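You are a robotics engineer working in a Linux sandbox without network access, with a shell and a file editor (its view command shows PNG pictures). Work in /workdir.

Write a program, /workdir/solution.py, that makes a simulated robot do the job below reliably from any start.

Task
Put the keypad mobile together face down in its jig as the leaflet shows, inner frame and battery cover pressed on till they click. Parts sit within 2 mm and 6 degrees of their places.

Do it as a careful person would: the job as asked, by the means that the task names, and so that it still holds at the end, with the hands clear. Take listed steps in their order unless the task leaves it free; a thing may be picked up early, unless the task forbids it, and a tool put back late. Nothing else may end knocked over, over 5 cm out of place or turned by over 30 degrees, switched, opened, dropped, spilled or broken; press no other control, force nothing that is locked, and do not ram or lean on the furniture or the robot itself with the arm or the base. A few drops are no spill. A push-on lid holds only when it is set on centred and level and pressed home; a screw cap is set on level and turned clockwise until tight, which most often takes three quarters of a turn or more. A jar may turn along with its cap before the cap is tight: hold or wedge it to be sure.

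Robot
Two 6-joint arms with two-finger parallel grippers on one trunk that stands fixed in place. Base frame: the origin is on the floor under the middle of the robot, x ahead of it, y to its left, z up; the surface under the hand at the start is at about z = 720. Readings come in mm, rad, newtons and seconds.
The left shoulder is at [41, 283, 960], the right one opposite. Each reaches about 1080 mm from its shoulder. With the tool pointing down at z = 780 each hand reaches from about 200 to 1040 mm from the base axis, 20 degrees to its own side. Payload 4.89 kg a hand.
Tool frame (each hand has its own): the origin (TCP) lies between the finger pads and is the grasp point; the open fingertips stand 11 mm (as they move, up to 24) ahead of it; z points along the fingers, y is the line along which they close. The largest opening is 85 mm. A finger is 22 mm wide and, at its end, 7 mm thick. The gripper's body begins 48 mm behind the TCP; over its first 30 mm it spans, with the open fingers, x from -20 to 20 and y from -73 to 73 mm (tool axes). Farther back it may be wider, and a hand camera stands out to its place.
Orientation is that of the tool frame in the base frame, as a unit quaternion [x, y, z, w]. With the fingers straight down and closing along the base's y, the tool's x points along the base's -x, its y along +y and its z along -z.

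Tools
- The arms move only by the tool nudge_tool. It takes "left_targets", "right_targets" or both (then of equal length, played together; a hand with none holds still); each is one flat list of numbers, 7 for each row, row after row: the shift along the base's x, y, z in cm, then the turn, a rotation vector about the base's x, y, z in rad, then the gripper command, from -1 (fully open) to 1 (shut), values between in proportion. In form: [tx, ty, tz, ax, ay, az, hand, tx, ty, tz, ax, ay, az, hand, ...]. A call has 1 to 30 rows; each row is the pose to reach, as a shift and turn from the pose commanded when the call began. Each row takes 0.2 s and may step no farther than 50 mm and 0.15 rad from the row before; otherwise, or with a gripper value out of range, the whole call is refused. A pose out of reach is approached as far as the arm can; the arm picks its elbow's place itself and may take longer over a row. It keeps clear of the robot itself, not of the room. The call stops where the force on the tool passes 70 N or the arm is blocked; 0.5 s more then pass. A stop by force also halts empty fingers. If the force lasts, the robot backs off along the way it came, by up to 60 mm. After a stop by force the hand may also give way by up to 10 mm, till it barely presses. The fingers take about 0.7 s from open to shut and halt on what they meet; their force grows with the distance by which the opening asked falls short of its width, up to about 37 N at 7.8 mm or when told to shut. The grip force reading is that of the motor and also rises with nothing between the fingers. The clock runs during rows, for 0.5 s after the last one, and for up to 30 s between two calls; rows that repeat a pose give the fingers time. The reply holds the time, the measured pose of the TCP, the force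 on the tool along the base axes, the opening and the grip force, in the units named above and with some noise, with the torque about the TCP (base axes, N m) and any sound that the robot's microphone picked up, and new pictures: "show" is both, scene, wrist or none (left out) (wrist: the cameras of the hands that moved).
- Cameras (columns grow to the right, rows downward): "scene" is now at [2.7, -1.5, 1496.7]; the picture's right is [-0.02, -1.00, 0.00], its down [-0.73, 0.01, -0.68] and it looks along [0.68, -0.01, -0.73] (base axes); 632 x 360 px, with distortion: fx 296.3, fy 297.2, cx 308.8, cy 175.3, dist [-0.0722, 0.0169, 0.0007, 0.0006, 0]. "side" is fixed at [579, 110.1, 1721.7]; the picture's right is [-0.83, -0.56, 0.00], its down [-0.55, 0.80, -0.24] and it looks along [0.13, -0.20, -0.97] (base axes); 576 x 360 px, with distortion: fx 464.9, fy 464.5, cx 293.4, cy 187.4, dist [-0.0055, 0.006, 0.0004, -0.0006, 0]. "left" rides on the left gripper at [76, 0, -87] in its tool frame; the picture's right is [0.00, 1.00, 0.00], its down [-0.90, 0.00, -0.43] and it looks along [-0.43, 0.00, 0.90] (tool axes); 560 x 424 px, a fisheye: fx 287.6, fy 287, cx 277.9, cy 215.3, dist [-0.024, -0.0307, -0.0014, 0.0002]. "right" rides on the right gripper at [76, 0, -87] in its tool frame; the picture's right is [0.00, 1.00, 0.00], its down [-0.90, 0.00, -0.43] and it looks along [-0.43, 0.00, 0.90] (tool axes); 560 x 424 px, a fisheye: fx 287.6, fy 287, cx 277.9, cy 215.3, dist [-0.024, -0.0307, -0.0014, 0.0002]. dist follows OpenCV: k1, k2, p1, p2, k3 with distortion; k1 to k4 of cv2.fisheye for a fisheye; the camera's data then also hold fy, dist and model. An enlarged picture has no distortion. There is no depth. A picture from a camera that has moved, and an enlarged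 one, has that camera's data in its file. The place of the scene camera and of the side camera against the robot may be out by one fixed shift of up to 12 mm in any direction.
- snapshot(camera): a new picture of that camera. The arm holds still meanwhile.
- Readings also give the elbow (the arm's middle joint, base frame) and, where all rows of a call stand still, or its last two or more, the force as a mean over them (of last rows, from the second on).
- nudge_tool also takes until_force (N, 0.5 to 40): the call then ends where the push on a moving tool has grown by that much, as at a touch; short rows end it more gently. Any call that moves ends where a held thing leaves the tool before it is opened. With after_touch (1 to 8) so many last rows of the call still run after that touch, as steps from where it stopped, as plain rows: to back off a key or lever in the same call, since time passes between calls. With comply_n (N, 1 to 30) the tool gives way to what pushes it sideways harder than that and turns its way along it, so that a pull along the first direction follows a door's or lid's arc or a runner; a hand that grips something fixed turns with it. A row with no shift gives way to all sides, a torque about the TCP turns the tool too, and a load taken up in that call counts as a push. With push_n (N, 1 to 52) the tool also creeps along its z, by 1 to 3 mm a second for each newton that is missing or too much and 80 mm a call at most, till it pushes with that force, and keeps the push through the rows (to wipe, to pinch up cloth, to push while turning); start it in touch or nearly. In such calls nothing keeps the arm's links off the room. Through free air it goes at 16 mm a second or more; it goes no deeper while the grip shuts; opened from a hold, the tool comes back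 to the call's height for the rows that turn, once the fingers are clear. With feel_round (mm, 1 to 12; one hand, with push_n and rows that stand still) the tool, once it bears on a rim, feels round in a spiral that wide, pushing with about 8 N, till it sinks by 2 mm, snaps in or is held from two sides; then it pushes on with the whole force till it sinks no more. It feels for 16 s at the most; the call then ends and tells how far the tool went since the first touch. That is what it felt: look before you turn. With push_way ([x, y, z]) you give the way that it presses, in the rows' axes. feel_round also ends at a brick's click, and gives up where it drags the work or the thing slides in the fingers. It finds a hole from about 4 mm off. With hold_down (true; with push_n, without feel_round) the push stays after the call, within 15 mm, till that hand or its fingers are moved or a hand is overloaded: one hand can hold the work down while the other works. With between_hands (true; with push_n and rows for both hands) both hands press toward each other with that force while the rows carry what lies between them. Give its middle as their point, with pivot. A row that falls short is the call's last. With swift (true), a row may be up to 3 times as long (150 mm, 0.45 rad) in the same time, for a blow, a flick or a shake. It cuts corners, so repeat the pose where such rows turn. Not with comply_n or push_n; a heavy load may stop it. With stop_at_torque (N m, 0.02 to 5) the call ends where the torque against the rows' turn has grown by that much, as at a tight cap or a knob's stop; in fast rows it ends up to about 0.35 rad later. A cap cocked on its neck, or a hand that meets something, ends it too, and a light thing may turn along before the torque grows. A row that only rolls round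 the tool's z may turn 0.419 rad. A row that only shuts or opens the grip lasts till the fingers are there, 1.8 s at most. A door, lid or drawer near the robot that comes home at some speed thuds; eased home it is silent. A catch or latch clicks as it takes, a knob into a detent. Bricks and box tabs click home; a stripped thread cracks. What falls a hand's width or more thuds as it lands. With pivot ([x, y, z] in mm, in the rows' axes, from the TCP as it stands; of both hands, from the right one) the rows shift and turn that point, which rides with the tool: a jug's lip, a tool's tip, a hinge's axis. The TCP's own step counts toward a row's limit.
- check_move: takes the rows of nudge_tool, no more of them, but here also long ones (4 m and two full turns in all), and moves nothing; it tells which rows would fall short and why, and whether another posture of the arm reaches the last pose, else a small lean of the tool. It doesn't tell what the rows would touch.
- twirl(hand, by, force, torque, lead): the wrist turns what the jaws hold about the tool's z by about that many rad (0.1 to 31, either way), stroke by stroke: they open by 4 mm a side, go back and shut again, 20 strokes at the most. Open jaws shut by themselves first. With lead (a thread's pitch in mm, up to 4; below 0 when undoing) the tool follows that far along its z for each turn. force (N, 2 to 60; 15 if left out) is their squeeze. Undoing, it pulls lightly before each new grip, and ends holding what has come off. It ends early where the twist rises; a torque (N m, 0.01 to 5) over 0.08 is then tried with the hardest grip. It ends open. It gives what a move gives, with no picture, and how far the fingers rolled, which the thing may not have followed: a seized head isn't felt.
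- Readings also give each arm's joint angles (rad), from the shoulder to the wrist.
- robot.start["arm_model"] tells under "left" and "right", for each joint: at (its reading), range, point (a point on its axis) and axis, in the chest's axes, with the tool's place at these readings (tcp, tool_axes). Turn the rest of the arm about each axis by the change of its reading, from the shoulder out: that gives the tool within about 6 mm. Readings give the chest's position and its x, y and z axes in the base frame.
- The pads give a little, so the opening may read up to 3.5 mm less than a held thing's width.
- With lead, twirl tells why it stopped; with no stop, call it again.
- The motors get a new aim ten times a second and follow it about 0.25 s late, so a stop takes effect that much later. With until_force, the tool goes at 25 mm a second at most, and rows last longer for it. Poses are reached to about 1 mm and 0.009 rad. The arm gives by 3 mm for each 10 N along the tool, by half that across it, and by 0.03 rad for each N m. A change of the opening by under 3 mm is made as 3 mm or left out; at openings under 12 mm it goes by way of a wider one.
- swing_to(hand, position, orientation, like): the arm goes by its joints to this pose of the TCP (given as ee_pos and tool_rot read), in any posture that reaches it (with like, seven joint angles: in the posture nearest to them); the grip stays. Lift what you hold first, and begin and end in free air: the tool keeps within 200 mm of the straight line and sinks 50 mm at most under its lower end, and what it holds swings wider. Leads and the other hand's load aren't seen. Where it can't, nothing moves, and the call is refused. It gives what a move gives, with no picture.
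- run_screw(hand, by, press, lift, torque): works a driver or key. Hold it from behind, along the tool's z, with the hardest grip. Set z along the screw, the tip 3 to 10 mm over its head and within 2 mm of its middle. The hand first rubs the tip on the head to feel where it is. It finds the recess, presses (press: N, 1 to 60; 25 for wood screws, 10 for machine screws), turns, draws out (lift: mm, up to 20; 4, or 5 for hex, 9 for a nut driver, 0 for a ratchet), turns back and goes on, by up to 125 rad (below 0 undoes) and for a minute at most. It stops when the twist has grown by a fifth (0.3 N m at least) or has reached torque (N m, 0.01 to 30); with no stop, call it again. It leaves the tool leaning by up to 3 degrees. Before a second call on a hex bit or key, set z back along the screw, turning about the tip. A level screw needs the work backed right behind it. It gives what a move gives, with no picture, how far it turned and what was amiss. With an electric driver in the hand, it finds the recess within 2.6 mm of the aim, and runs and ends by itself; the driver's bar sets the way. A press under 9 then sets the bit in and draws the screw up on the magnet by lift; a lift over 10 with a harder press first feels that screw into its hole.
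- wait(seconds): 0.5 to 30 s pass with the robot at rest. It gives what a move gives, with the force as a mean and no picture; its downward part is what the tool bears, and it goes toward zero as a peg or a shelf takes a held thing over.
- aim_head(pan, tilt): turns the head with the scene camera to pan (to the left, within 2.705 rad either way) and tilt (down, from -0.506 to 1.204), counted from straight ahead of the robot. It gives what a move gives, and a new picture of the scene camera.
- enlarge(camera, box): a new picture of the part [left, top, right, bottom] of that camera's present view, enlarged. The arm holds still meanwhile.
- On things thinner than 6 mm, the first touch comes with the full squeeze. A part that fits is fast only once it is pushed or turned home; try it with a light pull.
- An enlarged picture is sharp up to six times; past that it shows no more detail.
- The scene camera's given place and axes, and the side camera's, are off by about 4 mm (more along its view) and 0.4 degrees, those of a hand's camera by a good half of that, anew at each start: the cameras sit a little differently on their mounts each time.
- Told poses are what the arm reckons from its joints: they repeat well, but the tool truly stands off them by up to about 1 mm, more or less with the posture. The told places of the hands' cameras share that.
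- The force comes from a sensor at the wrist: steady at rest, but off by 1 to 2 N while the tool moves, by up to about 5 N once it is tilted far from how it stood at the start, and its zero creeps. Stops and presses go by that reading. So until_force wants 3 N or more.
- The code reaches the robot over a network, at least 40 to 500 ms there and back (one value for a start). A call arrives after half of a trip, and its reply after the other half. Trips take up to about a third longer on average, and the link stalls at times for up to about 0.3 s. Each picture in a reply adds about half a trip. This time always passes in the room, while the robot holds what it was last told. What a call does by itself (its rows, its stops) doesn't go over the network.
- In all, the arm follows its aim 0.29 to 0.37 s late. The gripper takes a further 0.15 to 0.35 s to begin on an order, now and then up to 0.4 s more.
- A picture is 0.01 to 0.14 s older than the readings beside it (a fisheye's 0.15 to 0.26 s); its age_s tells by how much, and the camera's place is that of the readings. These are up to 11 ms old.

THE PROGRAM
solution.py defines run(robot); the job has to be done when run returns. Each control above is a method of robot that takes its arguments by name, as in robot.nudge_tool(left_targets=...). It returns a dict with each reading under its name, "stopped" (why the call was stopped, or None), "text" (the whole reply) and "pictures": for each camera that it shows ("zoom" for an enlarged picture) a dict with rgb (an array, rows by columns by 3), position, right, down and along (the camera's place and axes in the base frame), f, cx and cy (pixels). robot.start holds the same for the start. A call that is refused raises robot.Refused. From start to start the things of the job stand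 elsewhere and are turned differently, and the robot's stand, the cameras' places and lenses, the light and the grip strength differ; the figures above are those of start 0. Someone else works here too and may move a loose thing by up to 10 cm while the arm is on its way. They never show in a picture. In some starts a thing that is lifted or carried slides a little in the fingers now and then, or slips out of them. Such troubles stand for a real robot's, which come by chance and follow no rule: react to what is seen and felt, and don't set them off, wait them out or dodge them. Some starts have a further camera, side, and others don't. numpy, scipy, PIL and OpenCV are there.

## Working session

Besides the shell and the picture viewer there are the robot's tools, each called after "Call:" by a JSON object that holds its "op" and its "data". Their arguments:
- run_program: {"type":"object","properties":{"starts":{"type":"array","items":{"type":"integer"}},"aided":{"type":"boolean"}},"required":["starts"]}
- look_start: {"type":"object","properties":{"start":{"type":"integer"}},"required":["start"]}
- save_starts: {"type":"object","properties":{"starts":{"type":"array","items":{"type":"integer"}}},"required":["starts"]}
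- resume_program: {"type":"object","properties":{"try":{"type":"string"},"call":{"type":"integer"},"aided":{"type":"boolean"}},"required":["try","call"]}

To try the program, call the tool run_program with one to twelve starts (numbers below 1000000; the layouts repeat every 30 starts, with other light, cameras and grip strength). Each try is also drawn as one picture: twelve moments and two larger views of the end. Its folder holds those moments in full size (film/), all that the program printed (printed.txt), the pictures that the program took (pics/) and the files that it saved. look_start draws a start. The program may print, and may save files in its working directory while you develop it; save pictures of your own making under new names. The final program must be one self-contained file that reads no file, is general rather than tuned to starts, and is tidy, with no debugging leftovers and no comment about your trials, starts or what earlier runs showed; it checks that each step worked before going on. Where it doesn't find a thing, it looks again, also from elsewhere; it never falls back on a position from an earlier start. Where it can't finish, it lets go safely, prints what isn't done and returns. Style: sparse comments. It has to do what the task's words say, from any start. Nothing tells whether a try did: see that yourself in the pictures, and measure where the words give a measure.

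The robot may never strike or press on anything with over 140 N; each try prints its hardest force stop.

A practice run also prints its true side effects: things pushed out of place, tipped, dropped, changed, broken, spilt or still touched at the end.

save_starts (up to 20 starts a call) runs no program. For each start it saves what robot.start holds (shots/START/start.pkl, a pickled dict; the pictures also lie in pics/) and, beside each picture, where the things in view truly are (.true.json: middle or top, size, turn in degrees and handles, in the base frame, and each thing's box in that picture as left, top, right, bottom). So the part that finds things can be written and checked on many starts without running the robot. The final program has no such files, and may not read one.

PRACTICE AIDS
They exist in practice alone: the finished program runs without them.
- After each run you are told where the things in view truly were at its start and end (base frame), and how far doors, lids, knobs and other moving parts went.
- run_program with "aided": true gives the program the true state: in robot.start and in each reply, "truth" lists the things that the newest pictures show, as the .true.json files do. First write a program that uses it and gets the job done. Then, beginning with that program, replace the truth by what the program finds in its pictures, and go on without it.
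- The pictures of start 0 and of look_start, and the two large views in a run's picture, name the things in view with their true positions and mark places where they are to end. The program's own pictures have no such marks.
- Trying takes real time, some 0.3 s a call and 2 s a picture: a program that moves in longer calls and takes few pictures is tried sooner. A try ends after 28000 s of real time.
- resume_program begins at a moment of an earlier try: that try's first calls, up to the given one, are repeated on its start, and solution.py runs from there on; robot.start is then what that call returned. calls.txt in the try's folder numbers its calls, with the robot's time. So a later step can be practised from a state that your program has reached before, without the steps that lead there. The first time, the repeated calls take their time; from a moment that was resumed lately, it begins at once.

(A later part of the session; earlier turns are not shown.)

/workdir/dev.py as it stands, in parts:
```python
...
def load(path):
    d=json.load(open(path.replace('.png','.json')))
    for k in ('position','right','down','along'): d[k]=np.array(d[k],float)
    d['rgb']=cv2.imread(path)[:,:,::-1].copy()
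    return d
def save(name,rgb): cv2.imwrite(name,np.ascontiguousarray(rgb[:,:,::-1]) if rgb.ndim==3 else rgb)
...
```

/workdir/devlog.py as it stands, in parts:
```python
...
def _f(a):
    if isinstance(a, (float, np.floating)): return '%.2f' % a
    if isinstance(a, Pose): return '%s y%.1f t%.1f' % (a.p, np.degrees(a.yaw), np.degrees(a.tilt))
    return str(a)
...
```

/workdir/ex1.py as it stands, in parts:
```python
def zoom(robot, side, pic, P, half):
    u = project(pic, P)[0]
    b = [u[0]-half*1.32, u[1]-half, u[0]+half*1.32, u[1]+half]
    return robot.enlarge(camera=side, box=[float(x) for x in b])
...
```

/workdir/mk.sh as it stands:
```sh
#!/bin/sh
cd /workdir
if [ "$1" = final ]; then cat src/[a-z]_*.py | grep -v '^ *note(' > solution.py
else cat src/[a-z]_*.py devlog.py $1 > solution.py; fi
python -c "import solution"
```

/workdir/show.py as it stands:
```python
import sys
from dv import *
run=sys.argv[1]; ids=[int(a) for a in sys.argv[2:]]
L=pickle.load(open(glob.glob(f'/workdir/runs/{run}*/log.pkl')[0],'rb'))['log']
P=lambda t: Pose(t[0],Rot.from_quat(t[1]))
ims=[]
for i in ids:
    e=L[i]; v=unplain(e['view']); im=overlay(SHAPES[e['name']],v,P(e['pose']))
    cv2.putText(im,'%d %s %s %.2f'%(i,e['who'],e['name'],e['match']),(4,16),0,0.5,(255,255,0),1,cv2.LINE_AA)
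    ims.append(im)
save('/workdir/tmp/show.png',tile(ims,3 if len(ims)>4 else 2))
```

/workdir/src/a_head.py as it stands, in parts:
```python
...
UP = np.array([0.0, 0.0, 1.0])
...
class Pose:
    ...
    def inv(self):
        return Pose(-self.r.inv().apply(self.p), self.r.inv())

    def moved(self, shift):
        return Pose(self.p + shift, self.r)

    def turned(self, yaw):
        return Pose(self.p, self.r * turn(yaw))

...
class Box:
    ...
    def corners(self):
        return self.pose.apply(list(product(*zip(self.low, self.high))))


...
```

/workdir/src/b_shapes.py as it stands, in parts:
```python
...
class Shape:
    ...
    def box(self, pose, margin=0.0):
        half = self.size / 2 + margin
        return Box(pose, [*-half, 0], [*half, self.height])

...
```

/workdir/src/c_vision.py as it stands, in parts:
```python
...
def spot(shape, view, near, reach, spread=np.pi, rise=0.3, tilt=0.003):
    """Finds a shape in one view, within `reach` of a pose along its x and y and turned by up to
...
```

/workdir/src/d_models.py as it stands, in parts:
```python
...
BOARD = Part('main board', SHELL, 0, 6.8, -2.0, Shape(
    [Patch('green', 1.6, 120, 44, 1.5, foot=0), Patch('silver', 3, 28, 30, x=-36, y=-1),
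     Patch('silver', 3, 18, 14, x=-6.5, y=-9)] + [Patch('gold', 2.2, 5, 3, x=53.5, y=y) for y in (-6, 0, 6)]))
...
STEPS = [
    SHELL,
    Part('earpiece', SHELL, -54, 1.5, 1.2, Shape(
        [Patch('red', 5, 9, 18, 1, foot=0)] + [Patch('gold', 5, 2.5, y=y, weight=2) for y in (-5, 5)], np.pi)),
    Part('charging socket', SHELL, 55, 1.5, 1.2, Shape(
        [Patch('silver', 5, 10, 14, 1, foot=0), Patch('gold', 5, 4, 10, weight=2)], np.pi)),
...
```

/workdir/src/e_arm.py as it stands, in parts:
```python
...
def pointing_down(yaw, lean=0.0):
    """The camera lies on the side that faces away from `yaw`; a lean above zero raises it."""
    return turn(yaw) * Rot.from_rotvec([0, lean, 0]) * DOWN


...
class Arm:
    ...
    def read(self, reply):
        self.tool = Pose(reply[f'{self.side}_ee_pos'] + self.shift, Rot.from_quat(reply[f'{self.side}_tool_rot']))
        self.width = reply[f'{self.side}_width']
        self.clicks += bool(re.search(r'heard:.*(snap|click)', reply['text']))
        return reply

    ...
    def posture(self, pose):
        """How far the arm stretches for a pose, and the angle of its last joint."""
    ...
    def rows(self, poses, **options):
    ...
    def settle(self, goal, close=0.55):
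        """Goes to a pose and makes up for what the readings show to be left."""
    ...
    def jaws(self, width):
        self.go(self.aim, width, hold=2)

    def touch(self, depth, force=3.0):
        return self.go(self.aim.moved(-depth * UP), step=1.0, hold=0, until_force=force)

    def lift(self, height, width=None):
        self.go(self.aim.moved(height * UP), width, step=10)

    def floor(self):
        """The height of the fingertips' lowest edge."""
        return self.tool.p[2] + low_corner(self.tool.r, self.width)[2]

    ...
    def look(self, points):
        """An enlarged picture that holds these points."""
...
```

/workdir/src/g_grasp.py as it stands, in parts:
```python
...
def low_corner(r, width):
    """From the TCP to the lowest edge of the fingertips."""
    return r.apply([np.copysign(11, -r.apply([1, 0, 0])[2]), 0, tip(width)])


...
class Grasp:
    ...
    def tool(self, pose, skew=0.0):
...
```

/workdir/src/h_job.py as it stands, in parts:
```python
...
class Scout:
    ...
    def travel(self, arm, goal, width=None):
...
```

View /workdir/start0/pics/000_scene.png

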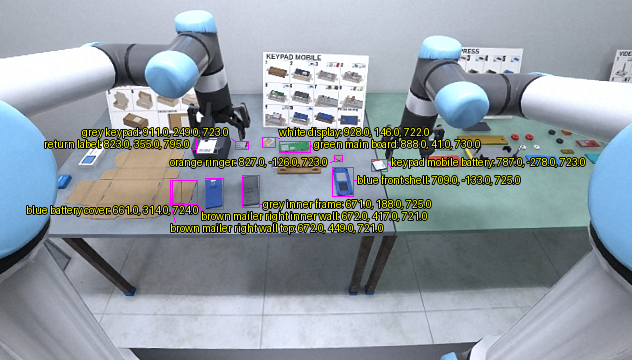

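```bash
cd /workdir; sed -n 1,75p runs/024_start3/notes.txt | cut -c1-170; cat runs/025_start3/printed.txt; ls runs/025_start3/pics | tail
```

```text
[26] calibrated [839.58 -29.94 721.73] y-90.0 t0.2 [0.19 1.83 0.08] 0.95
[39] calibrated [840.   -30.03 718.88] y-90.0 t0.2 [-2.65 -0.05 -0.36] 0.94
[39]   charted front shell 0.83 [772.  80. 720.] y-111.3 t0.0
[39]   charted battery cover 0.82 [646.  30. 720.] y65.5 t0.0
[39]   charted main board 0.78 [916.  70. 728.] y-77.6 t0.0
[39]   charted earpiece 0.78 [905. -93. 720.] y11.3 t0.0
[39]   charted charging socket 0.76 [960. 182. 720.] y-90.0 t0.0
[39]   charted display 0.73 [762.31 -35.38 720.  ] y-142.8 t0.0
[39]   charted ringer 0.71 [ 810.   -226.15  720.  ] y20.0 t0.0
[39]   charted keypad 0.68 [768.46 224.62 720.  ] y101.3 t0.0
[39]   charted torch lamp 0.63 [914. -54. 720.] y70.0 t0.0
[39]   charted camera 0.55 [ 725. -178.  720.] y0.0 t0.0
[39]   charted inner frame 0.52 [ 624. -110.  720.] y6.5 t0.0
[39]   charted battery 0.49 [ 976.15 -263.08  720.  ] y46.3 t0.0
[39]   charted vibration motor 0.48 [ 750. -127.  720.] y0.0 t0.0
[39] chart 199s missing [] jig [839.79 -29.98 720.  ] y-90.0 t0.0
[42] gauge 719.30 0.42
[47] gauge 719.26 -2.48
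[47] == front shell
[47] plan 3.82 right True q 0 lean 0.00 shift 0.00 skew 0.00
[51]   spot#8 aim_at front shell [773.49  80.72 720.68] y-110.0 t0.1 d [1.49 0.72 0.68] m 0.87
[59] gripped 56.10 h 0.76 floor 720.01
[60]   spot#9 in_hand front shell [773.19  80.95 720.01] y-110.5 t0.1 d [ 0.11 -0.08  0.  ] m 0.64
[65]   spot#10 sight jig [839.88 -29.57 720.41] y-90.0 t0.0 d [0.09 0.41 0.41] m 0.90
[67]   spot#11 in_hand front shell [839.9  -29.04 751.36] y-89.8 t0.2 d [0.04 0.19 1.04] m 0.89
[67] slid [-0.19  0.03  1.04] y0.3 t0.3
[69] proud front shell [ 0.3  -0.07  0.84]
[78]   spot#12 sight jig [839.8  -29.63 720.51] y-90.0 t0.0 d [0.01 0.36 0.51] m 0.96
[78]   spot#13 check front shell [839.61 -29.43 737.01] y-89.9 t0.1 d [-0.19  0.2   0.22] m 0.92
[78] sits front shell [-0.2  -0.19  0.5 ] y0.1 t0.1 high 0.28 m 0.92
[78] == earpiece
[78] plan 13.79 right True q 0 lean 0.00 shift -7.50 skew 0.00
[82]   spot#14 aim_at earpiece [907.03 -91.8  720.03] y12.9 t0.0 d [2.03 1.2  0.03] m 1.00
[88] gripped 18.00 h 1.17 floor 719.90
[89]   spot#15 in_hand earpiece [907.09 -91.53 719.9 ] y13.0 t0.0 d [ 0.61  0.4  -0.  ] m 1.00
[94]   spot#16 sight jig [839.91 -29.98 720.38] y-90.0 t0.0 d [0.12 0.01 0.38] m 1.00
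[94]   guide [-0.31 -0.28  0.25] y0.1 t0.0 0.86
[96]   spot#17 in_hand earpiece [839.16  25.03 753.  ] y89.8 t0.1 d [-0.1   0.09  0.01] m 0.94
[96] slid [0.09 0.1  0.01] y-0.1 t0.0
[100] proud earpiece [ 0.11 -0.19  1.82]
[109]   spot#18 sight jig [839.72 -30.09 720.54] y-90.0 t0.0 d [-0.06 -0.11  0.54] m 1.00
[109]   guide [-0.37 -0.24  0.28] y0.1 t0.0 0.93
[109]   spot#19 check earpiece [839.58  23.18 740.7 ] y-89.7 t0.0 d [ 0.18 -1.11 -0.01] m 0.68
[109] sits earpiece [1.11 0.18 2.39] y0.3 t0.0 high 2.40 m 0.68
[112]   spot#20 sight jig [839.47 -30.16 720.3 ] y-90.0 t0.0 d [-0.31 -0.18  0.3 ] m 1.00
[112]   guide [-0.3  -0.18  0.16] y0.0 t0.0 0.93
[112]   spot#21 check earpiece [839.27  23.29 740.33] y-90.0 t0.1 d [ 0.01 -0.85 -0.02] m 0.72
[112] sits earpiece [0.85 0.01 2.38] y-0.0 t0.0 high 2.40 m 0.72
[116]   spot#22 sight jig [839.97 -30.02 720.28] y-90.0 t0.0 d [ 0.19 -0.04  0.28] m 1.00
[116]   guide [-0.08 -0.1   0.22] y-0.0 t0.1 0.76
[116]   spot#23 check earpiece [839.85  24.58 740.34] y-89.7 t0.1 d [-0.03  0.51  0.  ] m 0.74
[116] sits earpiece [-0.51 -0.02  2.4 ] y0.3 t0.0 high 2.40 m 0.74
[116] TROUBLE the earpiece does not sit in its place
[116] -- find earpiece
[120]   spot#24 search earpiece [844.14  24.97 720.38] y-90.3 t0.2 d [4.56 0.62 0.38] m 0.78
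[120]   spot#25 search earpiece [841.84  23.61 729.7 ] y-90.2 t8.6 d [ 2.05 53.59  1.9 ] m 1.00
[120]   spot#26 search earpiece [838.99  23.14 739.78] y-89.9 t5.9 d [-0.8  53.12  0.28] m 0.99
[123]   spot#27 examine earpiece [840.44  20.79 735.96] y-89.8 t19.5 d [-1.4  -2.82  6.26] m 0.94
[127]   spot#28 examine earpiece [840.58  25.47 734.23] y-90.3 t13.0 d [-1.25  1.86  4.53] m 0.88
[127] examined earpiece [839.51  22.8  740.23] y-89.9 t17.6 0.84 0.91
[127] plan 31.00 left False q 1 lean 0.00 shift 0.00 skew 0.00
[132]   spot#29 aim_at earpiece [839.45  22.8  740.25] y-89.8 t17.6 d [-0.06  0.    0.02] m 0.80
[134] TROUBLE the fingers are held up beside the earpiece
[134] plan 30.00 left False q 3 lean 0.00 shift 0.00 skew 0.00
[139]   spot#30 aim_at earpiece [839.89  22.89 740.18] y-89.8 t17.6 d [ 0.44  0.1  -0.06] m 0.97
[141] TROUBLE the fingers are held up beside the earpiece
[141] plan 35.20 right False q 1 lean -6.00 shift 0.00 skew 0.00
[147]   spot#31 aim_at earpiece [839.66  22.81 740.22] y-89.9 t17.6 d [-0.24 -0.09  0.02] m 0.94
[155] gripped 6.40 h 2.62 floor 740.42
[162] plan 13.37 right True q 2 lean 0.00 shift -7.50 skew 0.00
[166]   spot#32 aim_at earpiece [700.67 -39.89 720.02] y-88.8 t0.0 d [0.89 0.09 0.02] m 0.62
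[171] gripped 18.00 h 1.07 floor 719.83
[172]   spot#33 in_hand earpiece [699.74 -41.42 719.83] y-88.0 t0.0 d [-0.43 -1.48 -0.  ] m 0.80
[177]   spot#34 sight jig [839.8  -30.   720.39] y-90.0 t0.0 d [ 0.01 -0.02  0.39] m 0.97
[177]   guide [-0.02  0.13 -0.02] y0.0 t0.0 0.33
touch [-0.72 -0.15  1.6 ] y-0.7 t1.6 1.00 [839.81  16.06 766.14] 18.0
open [-0.09 -0.24  1.63] y0.2 t9.7 0.98 [839.81  15.96 766.24] 22.9
up [-0.67 -0.09  1.83] y-0.3 t2.0 0.80 [839.81  16.06 779.54] 22.9
real 7s cpu 1s
124_zoom.json
124_zoom.png
127_zoom.json
127_zoom.png
129_zoom.json
129_zoom.png
```

```bash
cd /workdir; python - <<'E'
from PIL import Image
import glob
fs=sorted(glob.glob('runs/025_start3/pics/*zoom.png'))[-3:]
ims=[Image.open(f) for f in fs]
print([i.size for i in ims])
W=sum(i.size[0] for i in ims); H=max(i.size[1] for i in ims)
o=Image.new('RGB',(W,H)); x=0
for i in ims: o.paste(i,(x,0)); x+=i.size[0]
o.save('tmp/a.png')
E
python show.py 024_start3 13 17 19 23 27 28
```

```text
[(560, 560), (560, 560), (560, 560)]
```

View /workdir/tmp/a.png

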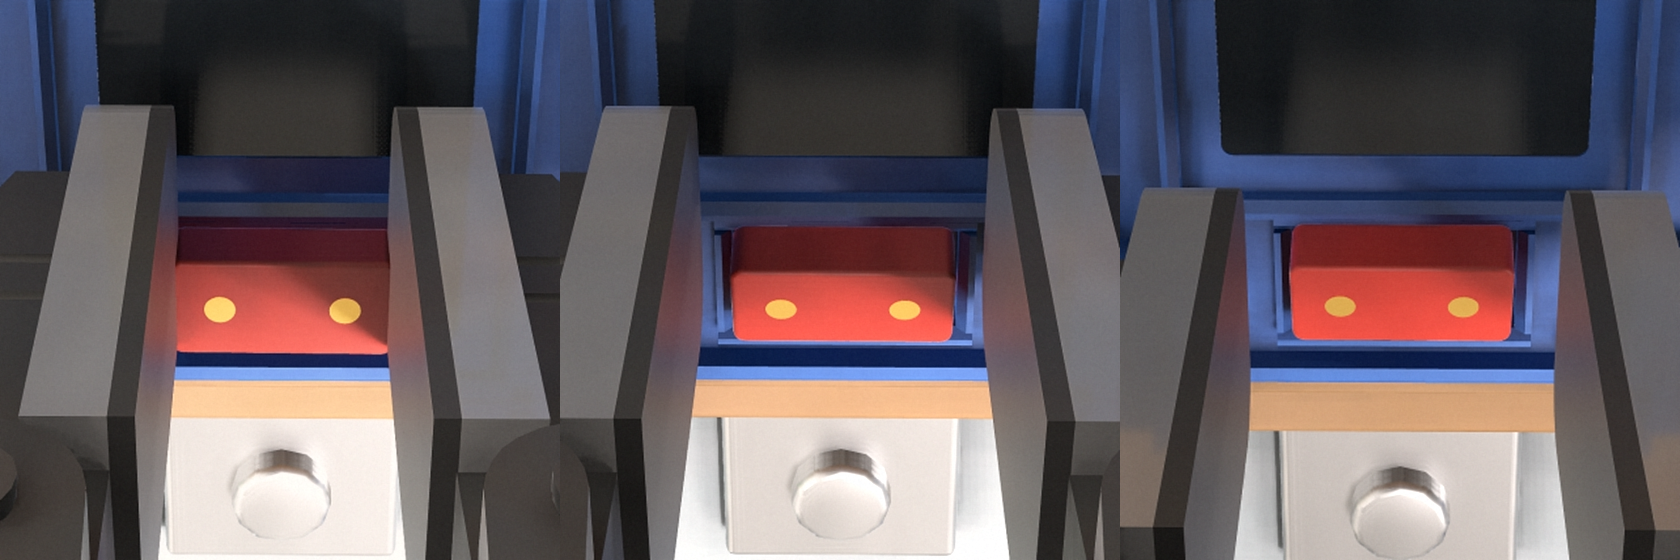

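View /workdir/tmp/show.png

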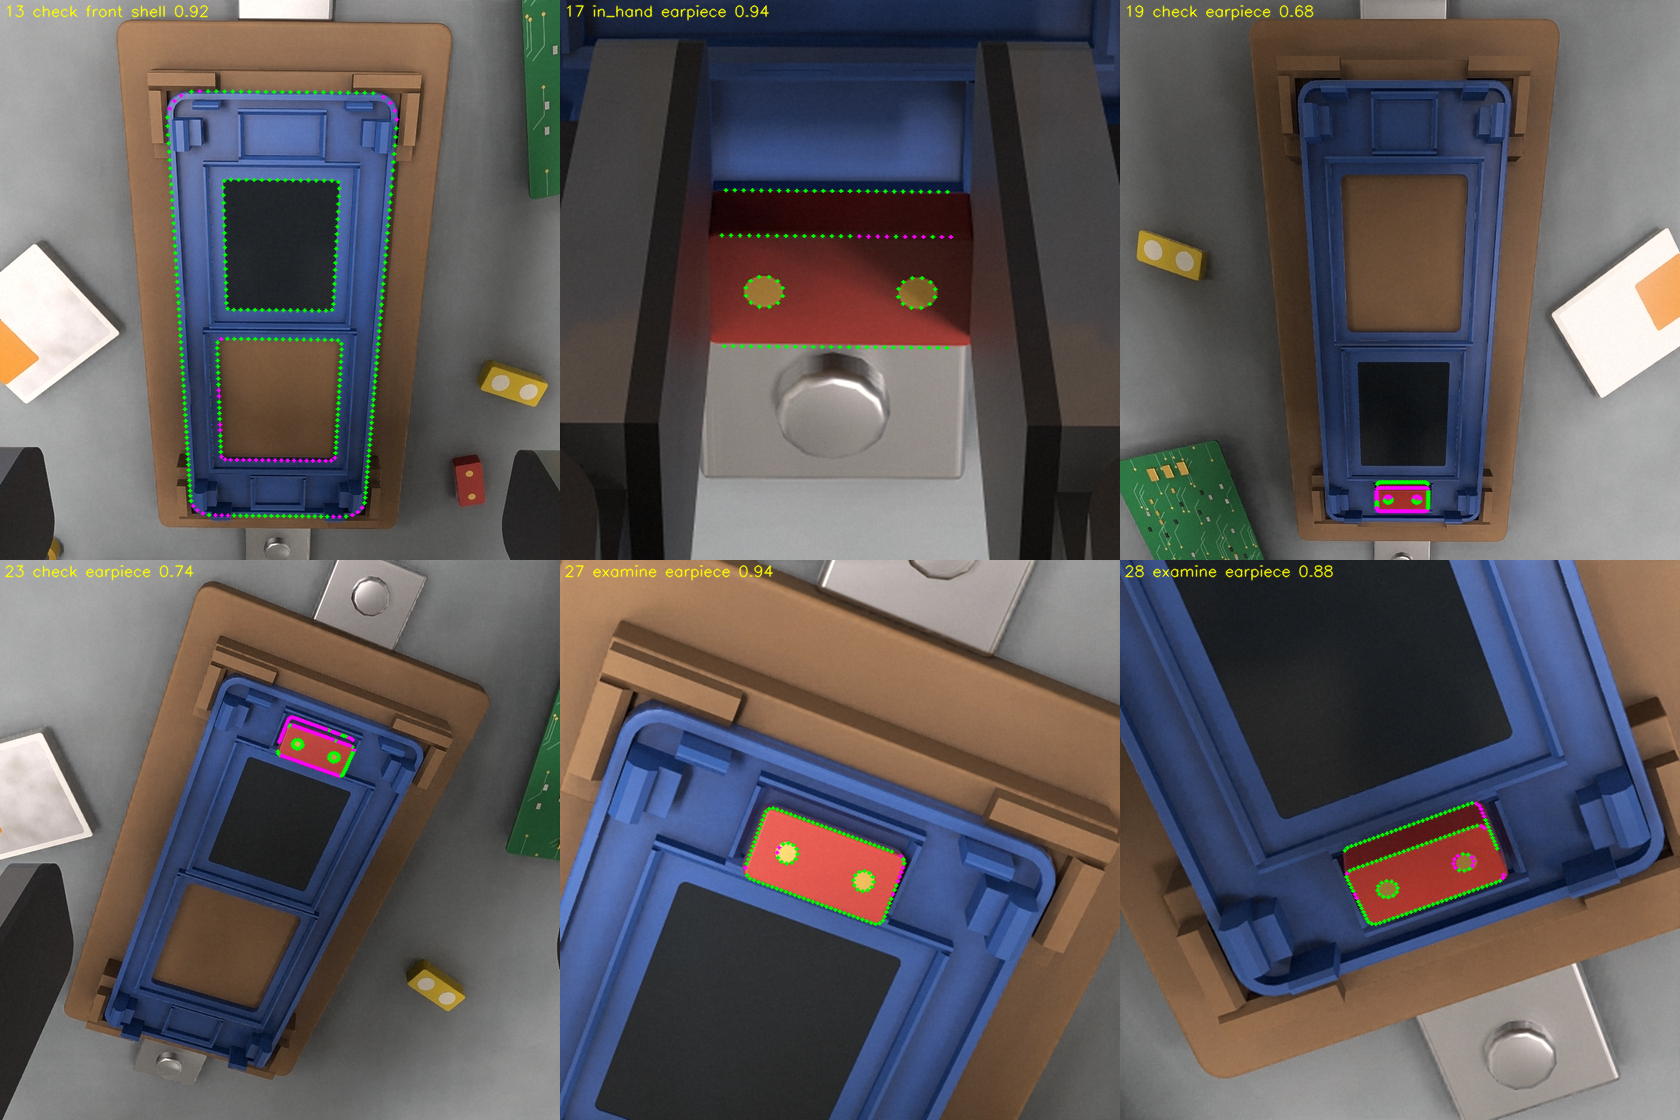

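```bash
cd /workdir; sed -n 96,106p runs/024_start3/calls.txt | cut -c1-200; cat > ex8.py <<'E'

RESUME=('024_start3',78)
def experiment(job):
    part=STEPS[1]; bench=job.bench; arm=job.arms[1]
    arm.read(arm.robot.start); arm.aim=arm.tool; arm.command=1.0
    seat=bench.seat(part)
    def pic(tag):
        v=arm.look(part.shape.box(seat,9).corners())
        p,m=spot(part.shape,v,seat.moved(1.0*UP),4,0.2,0.5,0.1)
        print(tag,_f(seat.inv()@p),'%.2f'%m,arm.tool.p,arm.width)
    def say(tag,r): print(tag,arm.tool.p,np.array(r['right_wrist_force']),r['stopped'],r['time_s'])
    start=arm.aim
    say('start',arm.robot.start)
    for d in (0,1.5,0,-1.5,0):
        r=arm.rows([Pose([start.p[0],start.p[1]+d,arm.aim.p[2]],start.r)]*3,push_n=5); say(d,r)
    print(r['text'][:600])
    pic('wiggled')
    arm.jaws(23); pic('open')
    arm.lift(14); pic('up')
E
./mk.sh ex8.py
```

```text
96 190.5 s enlarge
97 191.8 s nudge_tool
98 192.9 s nudge_tool
99 194.0 s nudge_tool
100 197.1 s nudge_tool
101 198.8 s nudge_tool
102 200.1 s nudge_tool
103 201.9 s nudge_tool
104 203.0 s nudge_tool
105 205.4 s nudge_tool
106 206.5 s nudge_tool
```

Call:
{"op": "resume_program", "data": {"try": "024_start3", "call": 100}}

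```text
start 3: the program ran to its end; ended at 208 s after 10 calls; force stops 0; side effects: none; picture: runs/026_start3/film.png
truly, at the start (base frame, mm): blue front shell middle [774.0, 81.0, 725.0], turned -110.0 degrees; red earpiece middle [906.0, -92.0, 722.0], turned 13.0 degrees; silver charging socket middle [960.0, 182.0, 722.0], turned -84.0 degrees; white display middle [763.0, -35.0, 722.0], turned -142.0 degrees; grey keypad middle [769.0, 225.0, 723.0], turned 103.0 degrees; green main board middle [916.0, 70.0, 730.0], turned -77.0 degrees; yellow torch lamp middle [915.0, -53.0, 723.0], turned -108.0 degrees; black phone camera middle [726.0, -177.0, 723.0], turned -7.0 degrees; gold vibration motor middle [752.0, -126.0, 723.0], turned -28.0 degrees; orange ringer middle [811.0, -226.0, 723.0], turned -158.0 degrees; keypad mobile battery middle [977.0, -260.0, 723.0], turned 45.0 degrees; grey inner frame middle [626.0, -107.0, 725.0], turned 4.0 degrees; blue battery cover middle [648.0, 29.0, 724.0], turned 65.0 degrees; return label middle [873.0, 305.0, 795.0], turned -90.0 degrees; brown mailer right inner wall middle [722.0, 367.0, 721.0], turned to 0.0 degrees (shut 90.0, open 0.0); brown mailer right wall top middle [722.0, 399.0, 721.0], turned to 0.0 degrees (shut 90.0, open 0.0)
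truly, at the end (base frame, mm): blue front shell middle [840.0, -31.0, 741.0], turned -90.0 degrees; red earpiece middle [840.0, 23.0, 740.0], turned 90.0 degrees; silver charging socket middle [960.0, 182.0, 722.0], turned -84.0 degrees; white display middle [763.0, -35.0, 722.0], turned -142.0 degrees; grey keypad middle [769.0, 225.0, 723.0], turned 103.0 degrees; green main board middle [916.0, 70.0, 730.0], turned -77.0 degrees; yellow torch lamp middle [915.0, -53.0, 723.0], turned -108.0 degrees; black phone camera middle [726.0, -177.0, 723.0], turned -7.0 degrees; gold vibration motor middle [752.0, -126.0, 723.0], turned -28.0 degrees; orange ringer middle [811.0, -226.0, 723.0], turned -158.0 degrees; keypad mobile battery middle [977.0, -260.0, 723.0], turned 45.0 degrees; grey inner frame middle [626.0, -107.0, 725.0], turned 4.0 degrees; blue battery cover middle [648.0, 29.0, 724.0], turned 65.0 degrees; return label middle [873.0, 305.0, 795.0], turned -90.0 degrees; label feeder middle [916.0, 305.0, 757.0], turned -90.0 degrees; keypad mobile leaflet middle [1146.0, -68.0, 853.0], turned -88.0 degrees
truly, parts that move: brown mailer right inner wall turns from 90 (shut) to 0 (open) degrees: 0 at the start, 0 to 0 on the way, 0 at the end; brown mailer right wall top turns from 90 (shut) to 0 (open) degrees: 0 at the start, 0 to 0 on the way, 0 at the end
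start [839.81  16.06 766.14] [ 0.8 -0.3  0.8] stopped in row 12 (right hand): the force on the tool changed by as much as was asked; the commanded pose now lies on the row's line, as far along as the tool got 197.1
0 [840.01  16.06 766.04] [-0.4 -1.   5.3] None 198.4
1.5 [840.41  17.06 764.74] [ 0.  -1.9  4.9] None 199.8
0 [840.41  16.76 764.74] [0.3 0.2 4.5] None 201.1
-1.5 [840.31  15.86 765.04] [0.8 1.5 3.9] None 202.4
0 [840.31  16.06 765.04] [ 0.4 -1.   4.4] None 203.7
time_s: 203.7
left_ee_pos: [379.9, 520.0, 999.4]
left_tool_rot: [-0.001, 1.0, -0.002, 0.0]
left_wrist_force: [-0.3, -0.3, -0.1]
left_mean force: [-0.1, -0.15, -0.06]
left_wrist_torque: [0.06, -0.07, -0.01]
left_width: 85.1
left_finger_force: 0.0
left_joint angles: [-0.716, -0.408, 0.0, 2.26, 1.848, 1.569, -0.714]
left_elbow: [-63.1, 303.8, 1350.1]
right_ee_pos: [840.1, 16.1, 764.3]
right_tool_rot: [-0.706, 0.708, -0.002, -0.001]
right_wrist_force: [0.4, -1.0, 4.4]
right_mean force: [-0.18, -0.71, 5.15]
right_wrist_torque: [0.07, 0.16, 0.02]
right_width: 18.0
right_finger_force: 35.1
right_join
wiggled [-0.13  0.27  1.28] y-0.3 t1.5 1.00 [840.31  16.06 765.04] 18.0
open [0.57 0.04 1.14] y0.1 t2.5 0.96 [840.31  16.06 765.14] 22.9
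up [0.95 0.04 1.23] y-0.1 t2.9 0.96 [840.11  15.76 776.84] 22.9
real 20s cpu 1s
```

```bash
cd /workdir; cat > ex8.py <<'E'

RESUME=('024_start3',78)
def experiment(job):
    part=STEPS[1]; bench=job.bench; arm=job.arms[1]
    arm.read(arm.robot.start); arm.aim=arm.tool; arm.command=1.0
    seat=bench.seat(part)
    def pic(tag):
        v=arm.look(part.shape.box(seat,9).corners())
        p,m=spot(part.shape,v,seat.moved(0.5*UP),4,0.2,0.5,0.1)
        print(tag,_f(seat.inv()@p),'%.2f'%m,arm.tool.p,arm.width)
    def say(tag,r): print(tag,arm.tool.p,'high %.2f'%(arm.floor()-seat.p[2]-5),np.array(r['right_wrist_force']),r['stopped'],r['time_s'])
    start=arm.aim
    say('start',arm.robot.start)
    for d in (0,2,0,-2,0):
        r=arm.rows([Pose([start.p[0],start.p[1]+d,arm.aim.p[2]],start.r)]*3,push_n=3); say(d,r)
    arm.lift(10)
    arm.touch(14,4); print('pat %.2f'%(arm.floor()-seat.p[2]-5))
    arm.lift(20,30); arm.jaws(30); pic('up')
E
./mk.sh ex8.py; sed -n 100,110p runs/024_start3/calls.txt
```

```text
100 197.1 s nudge_tool
101 198.8 s nudge_tool
102 200.1 s nudge_tool
103 201.9 s nudge_tool
104 203.0 s nudge_tool
105 205.4 s nudge_tool
106 206.5 s nudge_tool
107 207.7 s nudge_tool
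108 209.4 s nudge_tool
109 209.5 s enlarge
110 211.1 s nudge_tool
```

Call:
{"op": "resume_program", "data": {"try": "024_start3", "call": 105}}

```text
start 3: the program ran to its end; ended at 219 s after 10 calls; force stops 0; side effects: none; picture: runs/027_start3/film.png
truly, at the start (base frame, mm): blue front shell middle [774.0, 81.0, 725.0], turned -110.0 degrees; red earpiece middle [906.0, -92.0, 722.0], turned 13.0 degrees; silver charging socket middle [960.0, 182.0, 722.0], turned -84.0 degrees; white display middle [763.0, -35.0, 722.0], turned -142.0 degrees; grey keypad middle [769.0, 225.0, 723.0], turned 103.0 degrees; green main board middle [916.0, 70.0, 730.0], turned -77.0 degrees; yellow torch lamp middle [915.0, -53.0, 723.0], turned -108.0 degrees; black phone camera middle [726.0, -177.0, 723.0], turned -7.0 degrees; gold vibration motor middle [752.0, -126.0, 723.0], turned -28.0 degrees; orange ringer middle [811.0, -226.0, 723.0], turned -158.0 degrees; keypad mobile battery middle [977.0, -260.0, 723.0], turned 45.0 degrees; grey inner frame middle [626.0, -107.0, 725.0], turned 4.0 degrees; blue battery cover middle [648.0, 29.0, 724.0], turned 65.0 degrees; return label middle [873.0, 305.0, 795.0], turned -90.0 degrees; brown mailer right inner wall middle [722.0, 367.0, 721.0], turned to 0.0 degrees (shut 90.0, open 0.0); brown mailer right wall top middle [722.0, 399.0, 721.0], turned to 0.0 degrees (shut 90.0, open 0.0)
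truly, at the end (base frame, mm): blue front shell middle [840.0, -31.0, 741.0], turned -90.0 degrees; red earpiece middle [841.0, 24.0, 740.0], turned 90.0 degrees; silver charging socket middle [960.0, 182.0, 722.0], turned -84.0 degrees; white display middle [763.0, -35.0, 722.0], turned -142.0 degrees; grey keypad middle [769.0, 225.0, 723.0], turned 103.0 degrees; green main board middle [916.0, 70.0, 730.0], turned -77.0 degrees; yellow torch lamp middle [915.0, -53.0, 723.0], turned -108.0 degrees; black phone camera middle [726.0, -177.0, 723.0], turned -7.0 degrees; gold vibration motor middle [752.0, -126.0, 723.0], turned -28.0 degrees; orange ringer middle [811.0, -226.0, 723.0], turned -158.0 degrees; keypad mobile battery middle [977.0, -260.0, 723.0], turned 45.0 degrees; grey inner frame middle [626.0, -107.0, 725.0], turned 4.0 degrees; blue battery cover middle [648.0, 29.0, 724.0], turned 65.0 degrees; return label middle [873.0, 305.0, 795.0], turned -90.0 degrees; label feeder middle [916.0, 305.0, 757.0], turned -90.0 degrees; keypad mobile leaflet middle [1146.0, -68.0, 853.0], turned -88.0 degrees
truly, parts that move: brown mailer right inner wall turns from 90 (shut) to 0 (open) degrees: 0 at the start, 0 to 0 on the way, 0 at the end; brown mailer right wall top turns from 90 (shut) to 0 (open) degrees: 0 at the start, 0 to 0 on the way, 0 at the end
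start [839.21  24.56 769.54] high 2.40 [ 0.3 -0.1  0.2] stopped in row 9 (right hand): the force on the tool changed by as much as was asked; the commanded pose now lies on the row's line, as far along as the tool got 205.4
0 [839.21  24.56 769.44] high 2.28 [-1.5 -0.5  4.6] None 206.7
2 [839.21  26.66 767.44] high 0.30 [ 0.2 -0.7  2. ] None 208.1
0 [839.81  24.66 767.34] high 0.20 [-0.3  0.6  3.9] None 209.4
-2 [839.71  23.06 767.24] high 0.13 [0.3 2.1 3.8] None 210.7
0 [839.91  23.56 767.24] high 0.07 [-0.1 -1.2  2.7] None 212.1
pat -0.00
up [0.26 0.7  0.97] y0.1 t2.3 0.99 [840.01  24.16 787.64] 29.9
real 10s cpu 1s
```

```bash
cd /workdir; grep -n -A22 '== main board' runs/024_start2/notes.txt | cut -c1-150; grep -A14 '== main board' runs/024_start4/notes.txt | cut -c1-150; python - <<'E'
import pickle
T=pickle.load(open('alltruth.pkl','rb'))
print(type(T), list(T)[:3] if isinstance(T,dict) else len(T))
k=list(T)[0]; print(T[k] if not isinstance(T[k],dict) else list(T[k].items())[:2])
E
```

```text
106:[247] == main board
107-[247] plan 73.15 left True q 2 lean 32.00 shift 0.00 skew 35.00
108-[252]   spot#47 aim_at main board [1010.3    84.12  728.19] y-94.4 t0.0 d [ 0.3  -1.88  0.19] m 0.84
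109-[261] gripped 0.00 h 0.45 floor 720.51
110-[262] TROUBLE the fingers missed the main board
111-[262] plan 78.12 left True q 0 lean -32.00 shift 0.00 skew 35.00
112-[267]   spot#48 aim_at main board [1011.61   86.45  727.81] y-91.7 t0.1 d [ 1.32  2.33 -0.19] m 0.88
113-[271] gripped 2.30 h 0.98 floor 720.23
114-[272] TROUBLE the fingers missed the main board
115-[272] plan 78.64 left True q 2 lean 38.00 shift 0.00 skew 25.00
116-[277]   spot#49 aim_at main board [1013.61   89.18  728.06] y-89.7 t0.0 d [2.   2.72 0.06] m 0.88
117-[281] gripped 0.00 h 0.83 floor 720.37
118-[282] TROUBLE the fingers missed the main board
119-[282] plan 84.56 left True q 0 lean -38.00 shift 0.00 skew 25.00
120-[287]   spot#50 aim_at main board [1014.13   91.72  727.77] y-85.6 t0.1 d [ 0.51  2.54 -0.23] m 0.83
121-[291] gripped 0.00 h 0.65 floor 720.45
122-[292] TROUBLE the fingers missed the main board
123-[292] plan 88.31 left True q 2 lean 34.00 shift 0.00 skew 25.00
124-[297]   spot#51 aim_at main board [1015.82   94.36  728.21] y-83.2 t0.0 d [1.69 2.64 0.21] m 0.88
125-[301] gripped 0.00 h 0.72 floor 720.11
126-[302] TROUBLE the fingers missed the main board
127-[302] plan 92.12 left True q 0 lean -32.00 shift 0.00 skew 25.00
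128-[307]   spot#52 aim_at main board [1017.39   97.81  727.82] y-78.8 t0.1 d [ 1.57  3.46 -0.18] m 0.85
[187] == main board
[187] plan 49.59 left True q 2 lean 26.00 shift 0.00 skew 15.00
[192]   spot#38 aim_at main board [962.05 119.2  727.95] y-101.7 t0.0 d [ 0.05 -0.8  -0.05] m 0.84
[197] gripped 14.80 h 8.96 floor 720.00
[198] TROUBLE the fingers missed the main board
[198] plan 53.57 left True q 0 lean -26.00 shift 0.00 skew 15.00
[203]   spot#39 aim_at main board [971.4  109.7  728.01] y92.1 t0.0 d [ 9.35 -9.5   0.01] m 0.33
[203] TROUBLE the main board is not where it was
[203] -- find main board
[207]   spot#40 search main board [944.54 118.39 721.7 ] y91.2 t0.7 d [-17.5   -0.81   1.7 ] m 0.51
[207]   spot#41 search main board [943.12 117.85 726.51] y91.2 t1.5 d [-18.92  -1.35  -1.49] m 0.44
[207]   spot#42 search main board [832.52   8.55 728.12] y-93.0 t2.3 d [ -7.37 -61.59   0.32] m 0.25
[207]   spot#43 search main board [807.24  48.15 745.8 ] y180.0 t3.7 d [-32.64 -21.99   1.  ] m 0.29
[210]   spot#44 examine main board [944.91 118.54 721.7 ] y91.2 t0.1 d [0.36 0.15 0.  ] m 0.58
[214]   spot#45 examine main board [944.51 118.09 721.76] y91.2 t0.1 d [-0.04 -0.3   0.06] m 0.59
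<class 'dict'> [0, 1, 2]
[('blue front shell', {'name': 'blue front shell', 'centre': [709.0, -133.0, 725.0], 'size': [128.0, 56.0, 10.0], 'yaw': 4.0, 'tilt': 0, 'foot_top_z': [720.0, 730.0], 'box': [63, 176, 106, 249]}), ('red earpiece', {'name': 'red earpiece', 'centre': [814.0, 245.0, 722.0], 'size': [9.0, 18.0, 5.0], 'yaw': -19.0, 'tilt': 0, 'foot_top_z': [720.0, 725.0], 'box': [294, 267, 307, 277]})]
```

```bash
cd /workdir; python show.py 024_start2 47 48 52 55; cp tmp/show.png tmp/a.png; python show.py 024_start4 38 39 44 45; python - <<'E'
import pickle
T=pickle.load(open('alltruth.pkl','rb'))
for s,t in T.items():
    b=t.get('green main board'); 
    f=lambda n:[v for k,v in t.items() if n in k]
    j=f('jig')
    print(s,b and (b['centre'],b['yaw']), [ (v['centre'][:2],v['yaw']) for n in('shell','inner frame','cover') for v in f(n)], j and j[0]['centre'])
E
```

```text
0 ([888.0, 41.0, 730.0], -82.0) [([709.0, -133.0], 4.0), ([671.0, 188.0], 8.0), ([661.0, 314.0], -168.0)] []
1 ([909.0, -84.0, 730.0], -79.0) [([693.0, -237.0], -161.0), ([560.0, -108.0], -93.0), ([723.0, 167.0], 167.0)] []
2 ([1010.0, 84.0, 730.0], -95.0) [([747.0, -59.0], 31.0), ([771.0, 341.0], -88.0), ([636.0, 272.0], -85.0)] []
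3 ([916.0, 70.0, 730.0], -77.0) [([774.0, 81.0], -110.0), ([626.0, -107.0], 4.0), ([648.0, 29.0], 65.0)] []
4 ([962.0, 119.0, 730.0], -102.0) [([691.0, 56.0], -122.0), ([962.0, -71.0], 112.0), ([671.0, 244.0], -116.0)] []
5 ([935.0, -24.0, 730.0], -68.0) [([752.0, -8.0], -93.0), ([686.0, -258.0], 34.0), ([675.0, 90.0], -90.0)] []
6 ([835.0, 90.0, 730.0], -90.0) [([639.0, 115.0], -105.0), ([653.0, -161.0], -87.0), ([672.0, 274.0], 102.0)] []
7 ([996.0, -15.0, 730.0], -92.0) [([768.0, 8.0], -8.0), ([672.0, -170.0], 39.0), ([734.0, 180.0], -88.0)] []
8 ([935.0, -10.0, 730.0], -90.0) [([761.0, 57.0], -90.0), ([655.0, -169.0], -178.0), ([668.0, 224.0], 167.0)] []
9 ([857.0, -67.0, 730.0], -95.0) [([650.0, -234.0], -119.0), ([489.0, 7.0], -83.0), ([599.0, 189.0], 50.0)] []
10 ([968.0, 75.0, 730.0], -85.0) [([799.0, 239.0], -98.0), ([673.0, 14.0], 89.0), ([646.0, 313.0], 3.0)] []
11 ([894.0, -19.0, 730.0], -93.0) [([645.0, -280.0], -8.0), ([597.0, -57.0], -78.0), ([647.0, 118.0], -78.0)] []
12 ([992.0, 73.0, 730.0], -85.0) [([810.0, -251.0], 153.0), ([706.0, 183.0], 68.0), ([699.0, -72.0], -7.0)] []
13 ([997.0, 54.0, 730.0], -95.0) [([763.0, 21.0], -146.0), ([701.0, -181.0], 140.0), ([772.0, 191.0], 150.0)] []
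14 ([861.0, 163.0, 730.0], -53.0) [([568.0, 58.0], 63.0), ([644.0, -114.0], 2.0), ([570.0, 281.0], -96.0)] []
15 ([924.0, -40.0, 730.0], -91.0) [([713.0, -133.0], 69.0), ([722.0, -278.0], 6.0), ([639.0, 258.0], 68.0)] []
16 ([823.0, 234.0, 730.0], -82.0) [([507.0, 76.0], -96.0), ([608.0, -73.0], 16.0), ([657.0, 369.0], 150.0)] []
17 ([874.0, 153.0, 730.0], -87.0) [([697.0, -74.0], -67.0), ([574.0, -90.0], 105.0), ([705.0, 328.0], -171.0)] []
18 ([973.0, 84.0, 730.0], -92.0) [([759.0, -128.0], -95.0), ([634.0, 18.0], -73.0), ([638.0, 313.0], -110.0)] []
19 ([926.0, 56.0, 730.0], -90.0) [([747.0, -2.0], -95.0), ([620.0, 45.0], 1.0), ([690.0, 258.0], 71.0)] []
```

View /workdir/tmp/a.png

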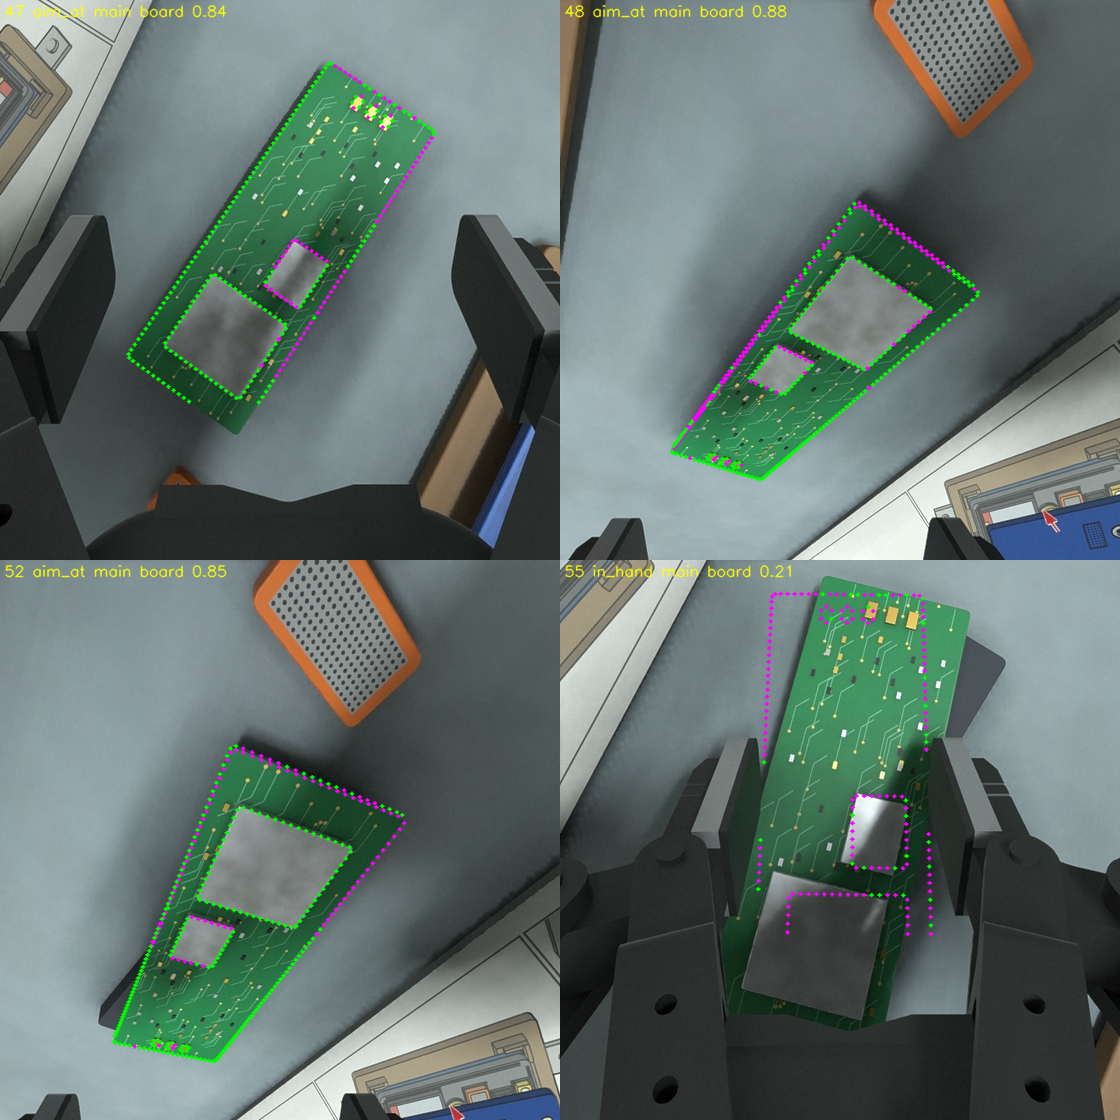

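View /workdir/tmp/show.png

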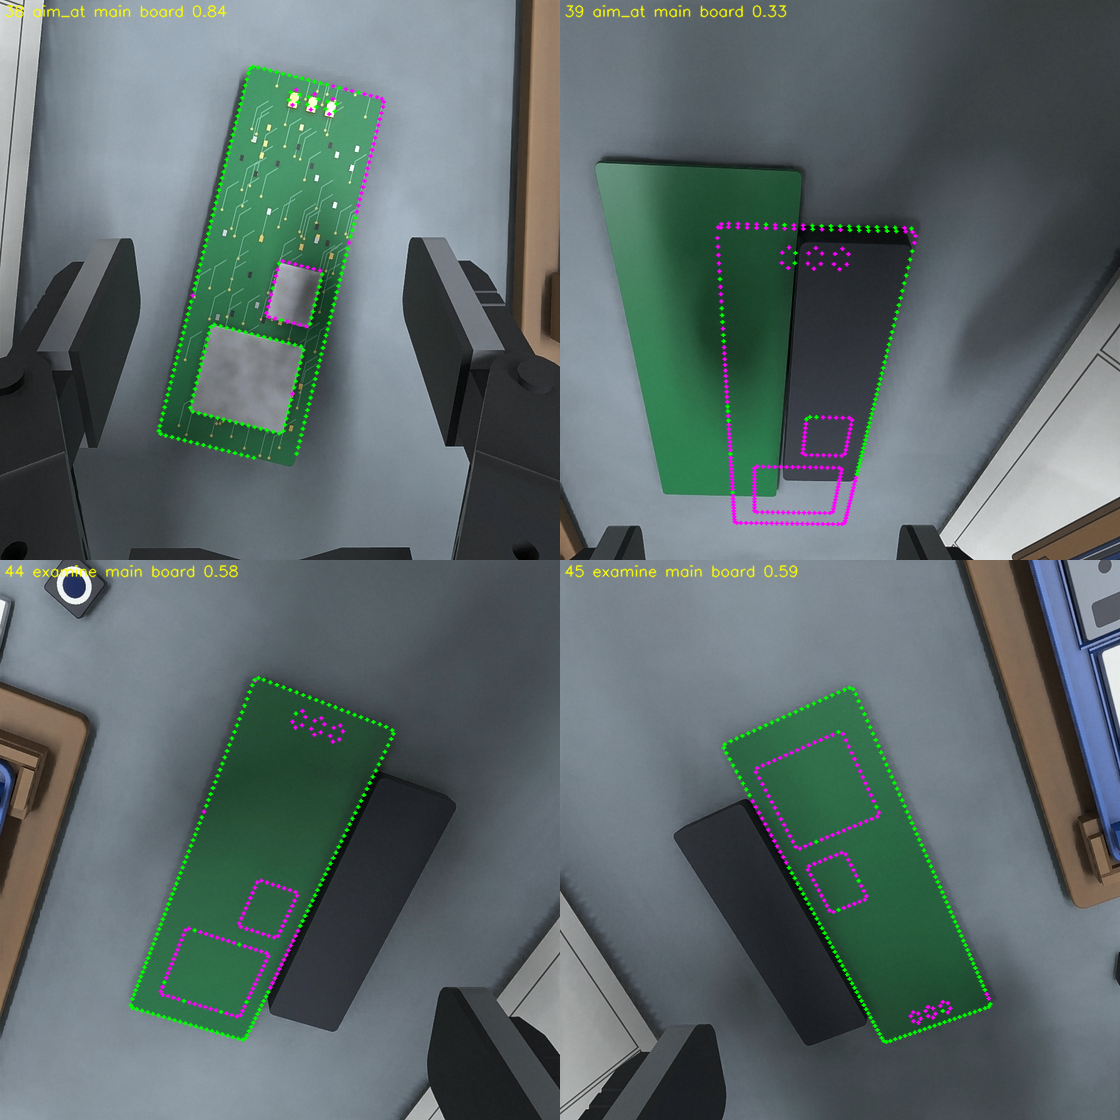

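```bash
cd /workdir; cat > ex9.py <<'E'

RESUME=('024_start2',247)
def experiment(job):
    part=BOARD; bench=job.bench; arm=job.arms[0]
    known=bench.loose[part]
    def tool(pose,lean,width,z):
        yaw=pose.yaw+np.pi/2
        r=pointing_down(yaw,-lean)
        return Pose(pose.p+z*UP-low_corner(r,width),r)
    def pic(tag,known):
        v=arm.look(part.shape.box(known,12).corners())
        p,m=spot(part.shape,v,known,12,0.7)
        print(tag,_f(p),'%.2f'%m)
        return p
    def say(tag,r): print(tag,arm.tool.p,'floor %.2f'%(arm.floor()-728),np.array(r['left_wrist_force']),np.array(r['left_wrist_torque']),r['stopped'],arm.width)
    lean=np.radians(36); W=80
    print(arm.posture(tool(known,lean,W,3)),arm.posture(tool(known.turned(0.45),lean,W,3)))
    job.travel(arm,tool(known,lean,W,45),W)
    pose=pic('before',known)
    arm.settle(tool(pose,lean,W,10))
    arm.touch(14,4); say('touch',job.arms[0].robot.wait(seconds=0.5))
    z=arm.floor()-pose.p[2]
    r=arm.rows([arm.aim]*5,push_n=8); say('push',r)
    z=arm.aim.p[2]-tool(pose,lean,W,0).p[2]
    r=arm.rows([tool(pose.turned(a),lean,W,z) for a in np.linspace(0,0.45,12)],push_n=8); say('turn',r)
    arm.lift(45)
    pic('after',pose.turned(0.3))
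E
./mk.sh ex9.py
```

```text
(no output)
```

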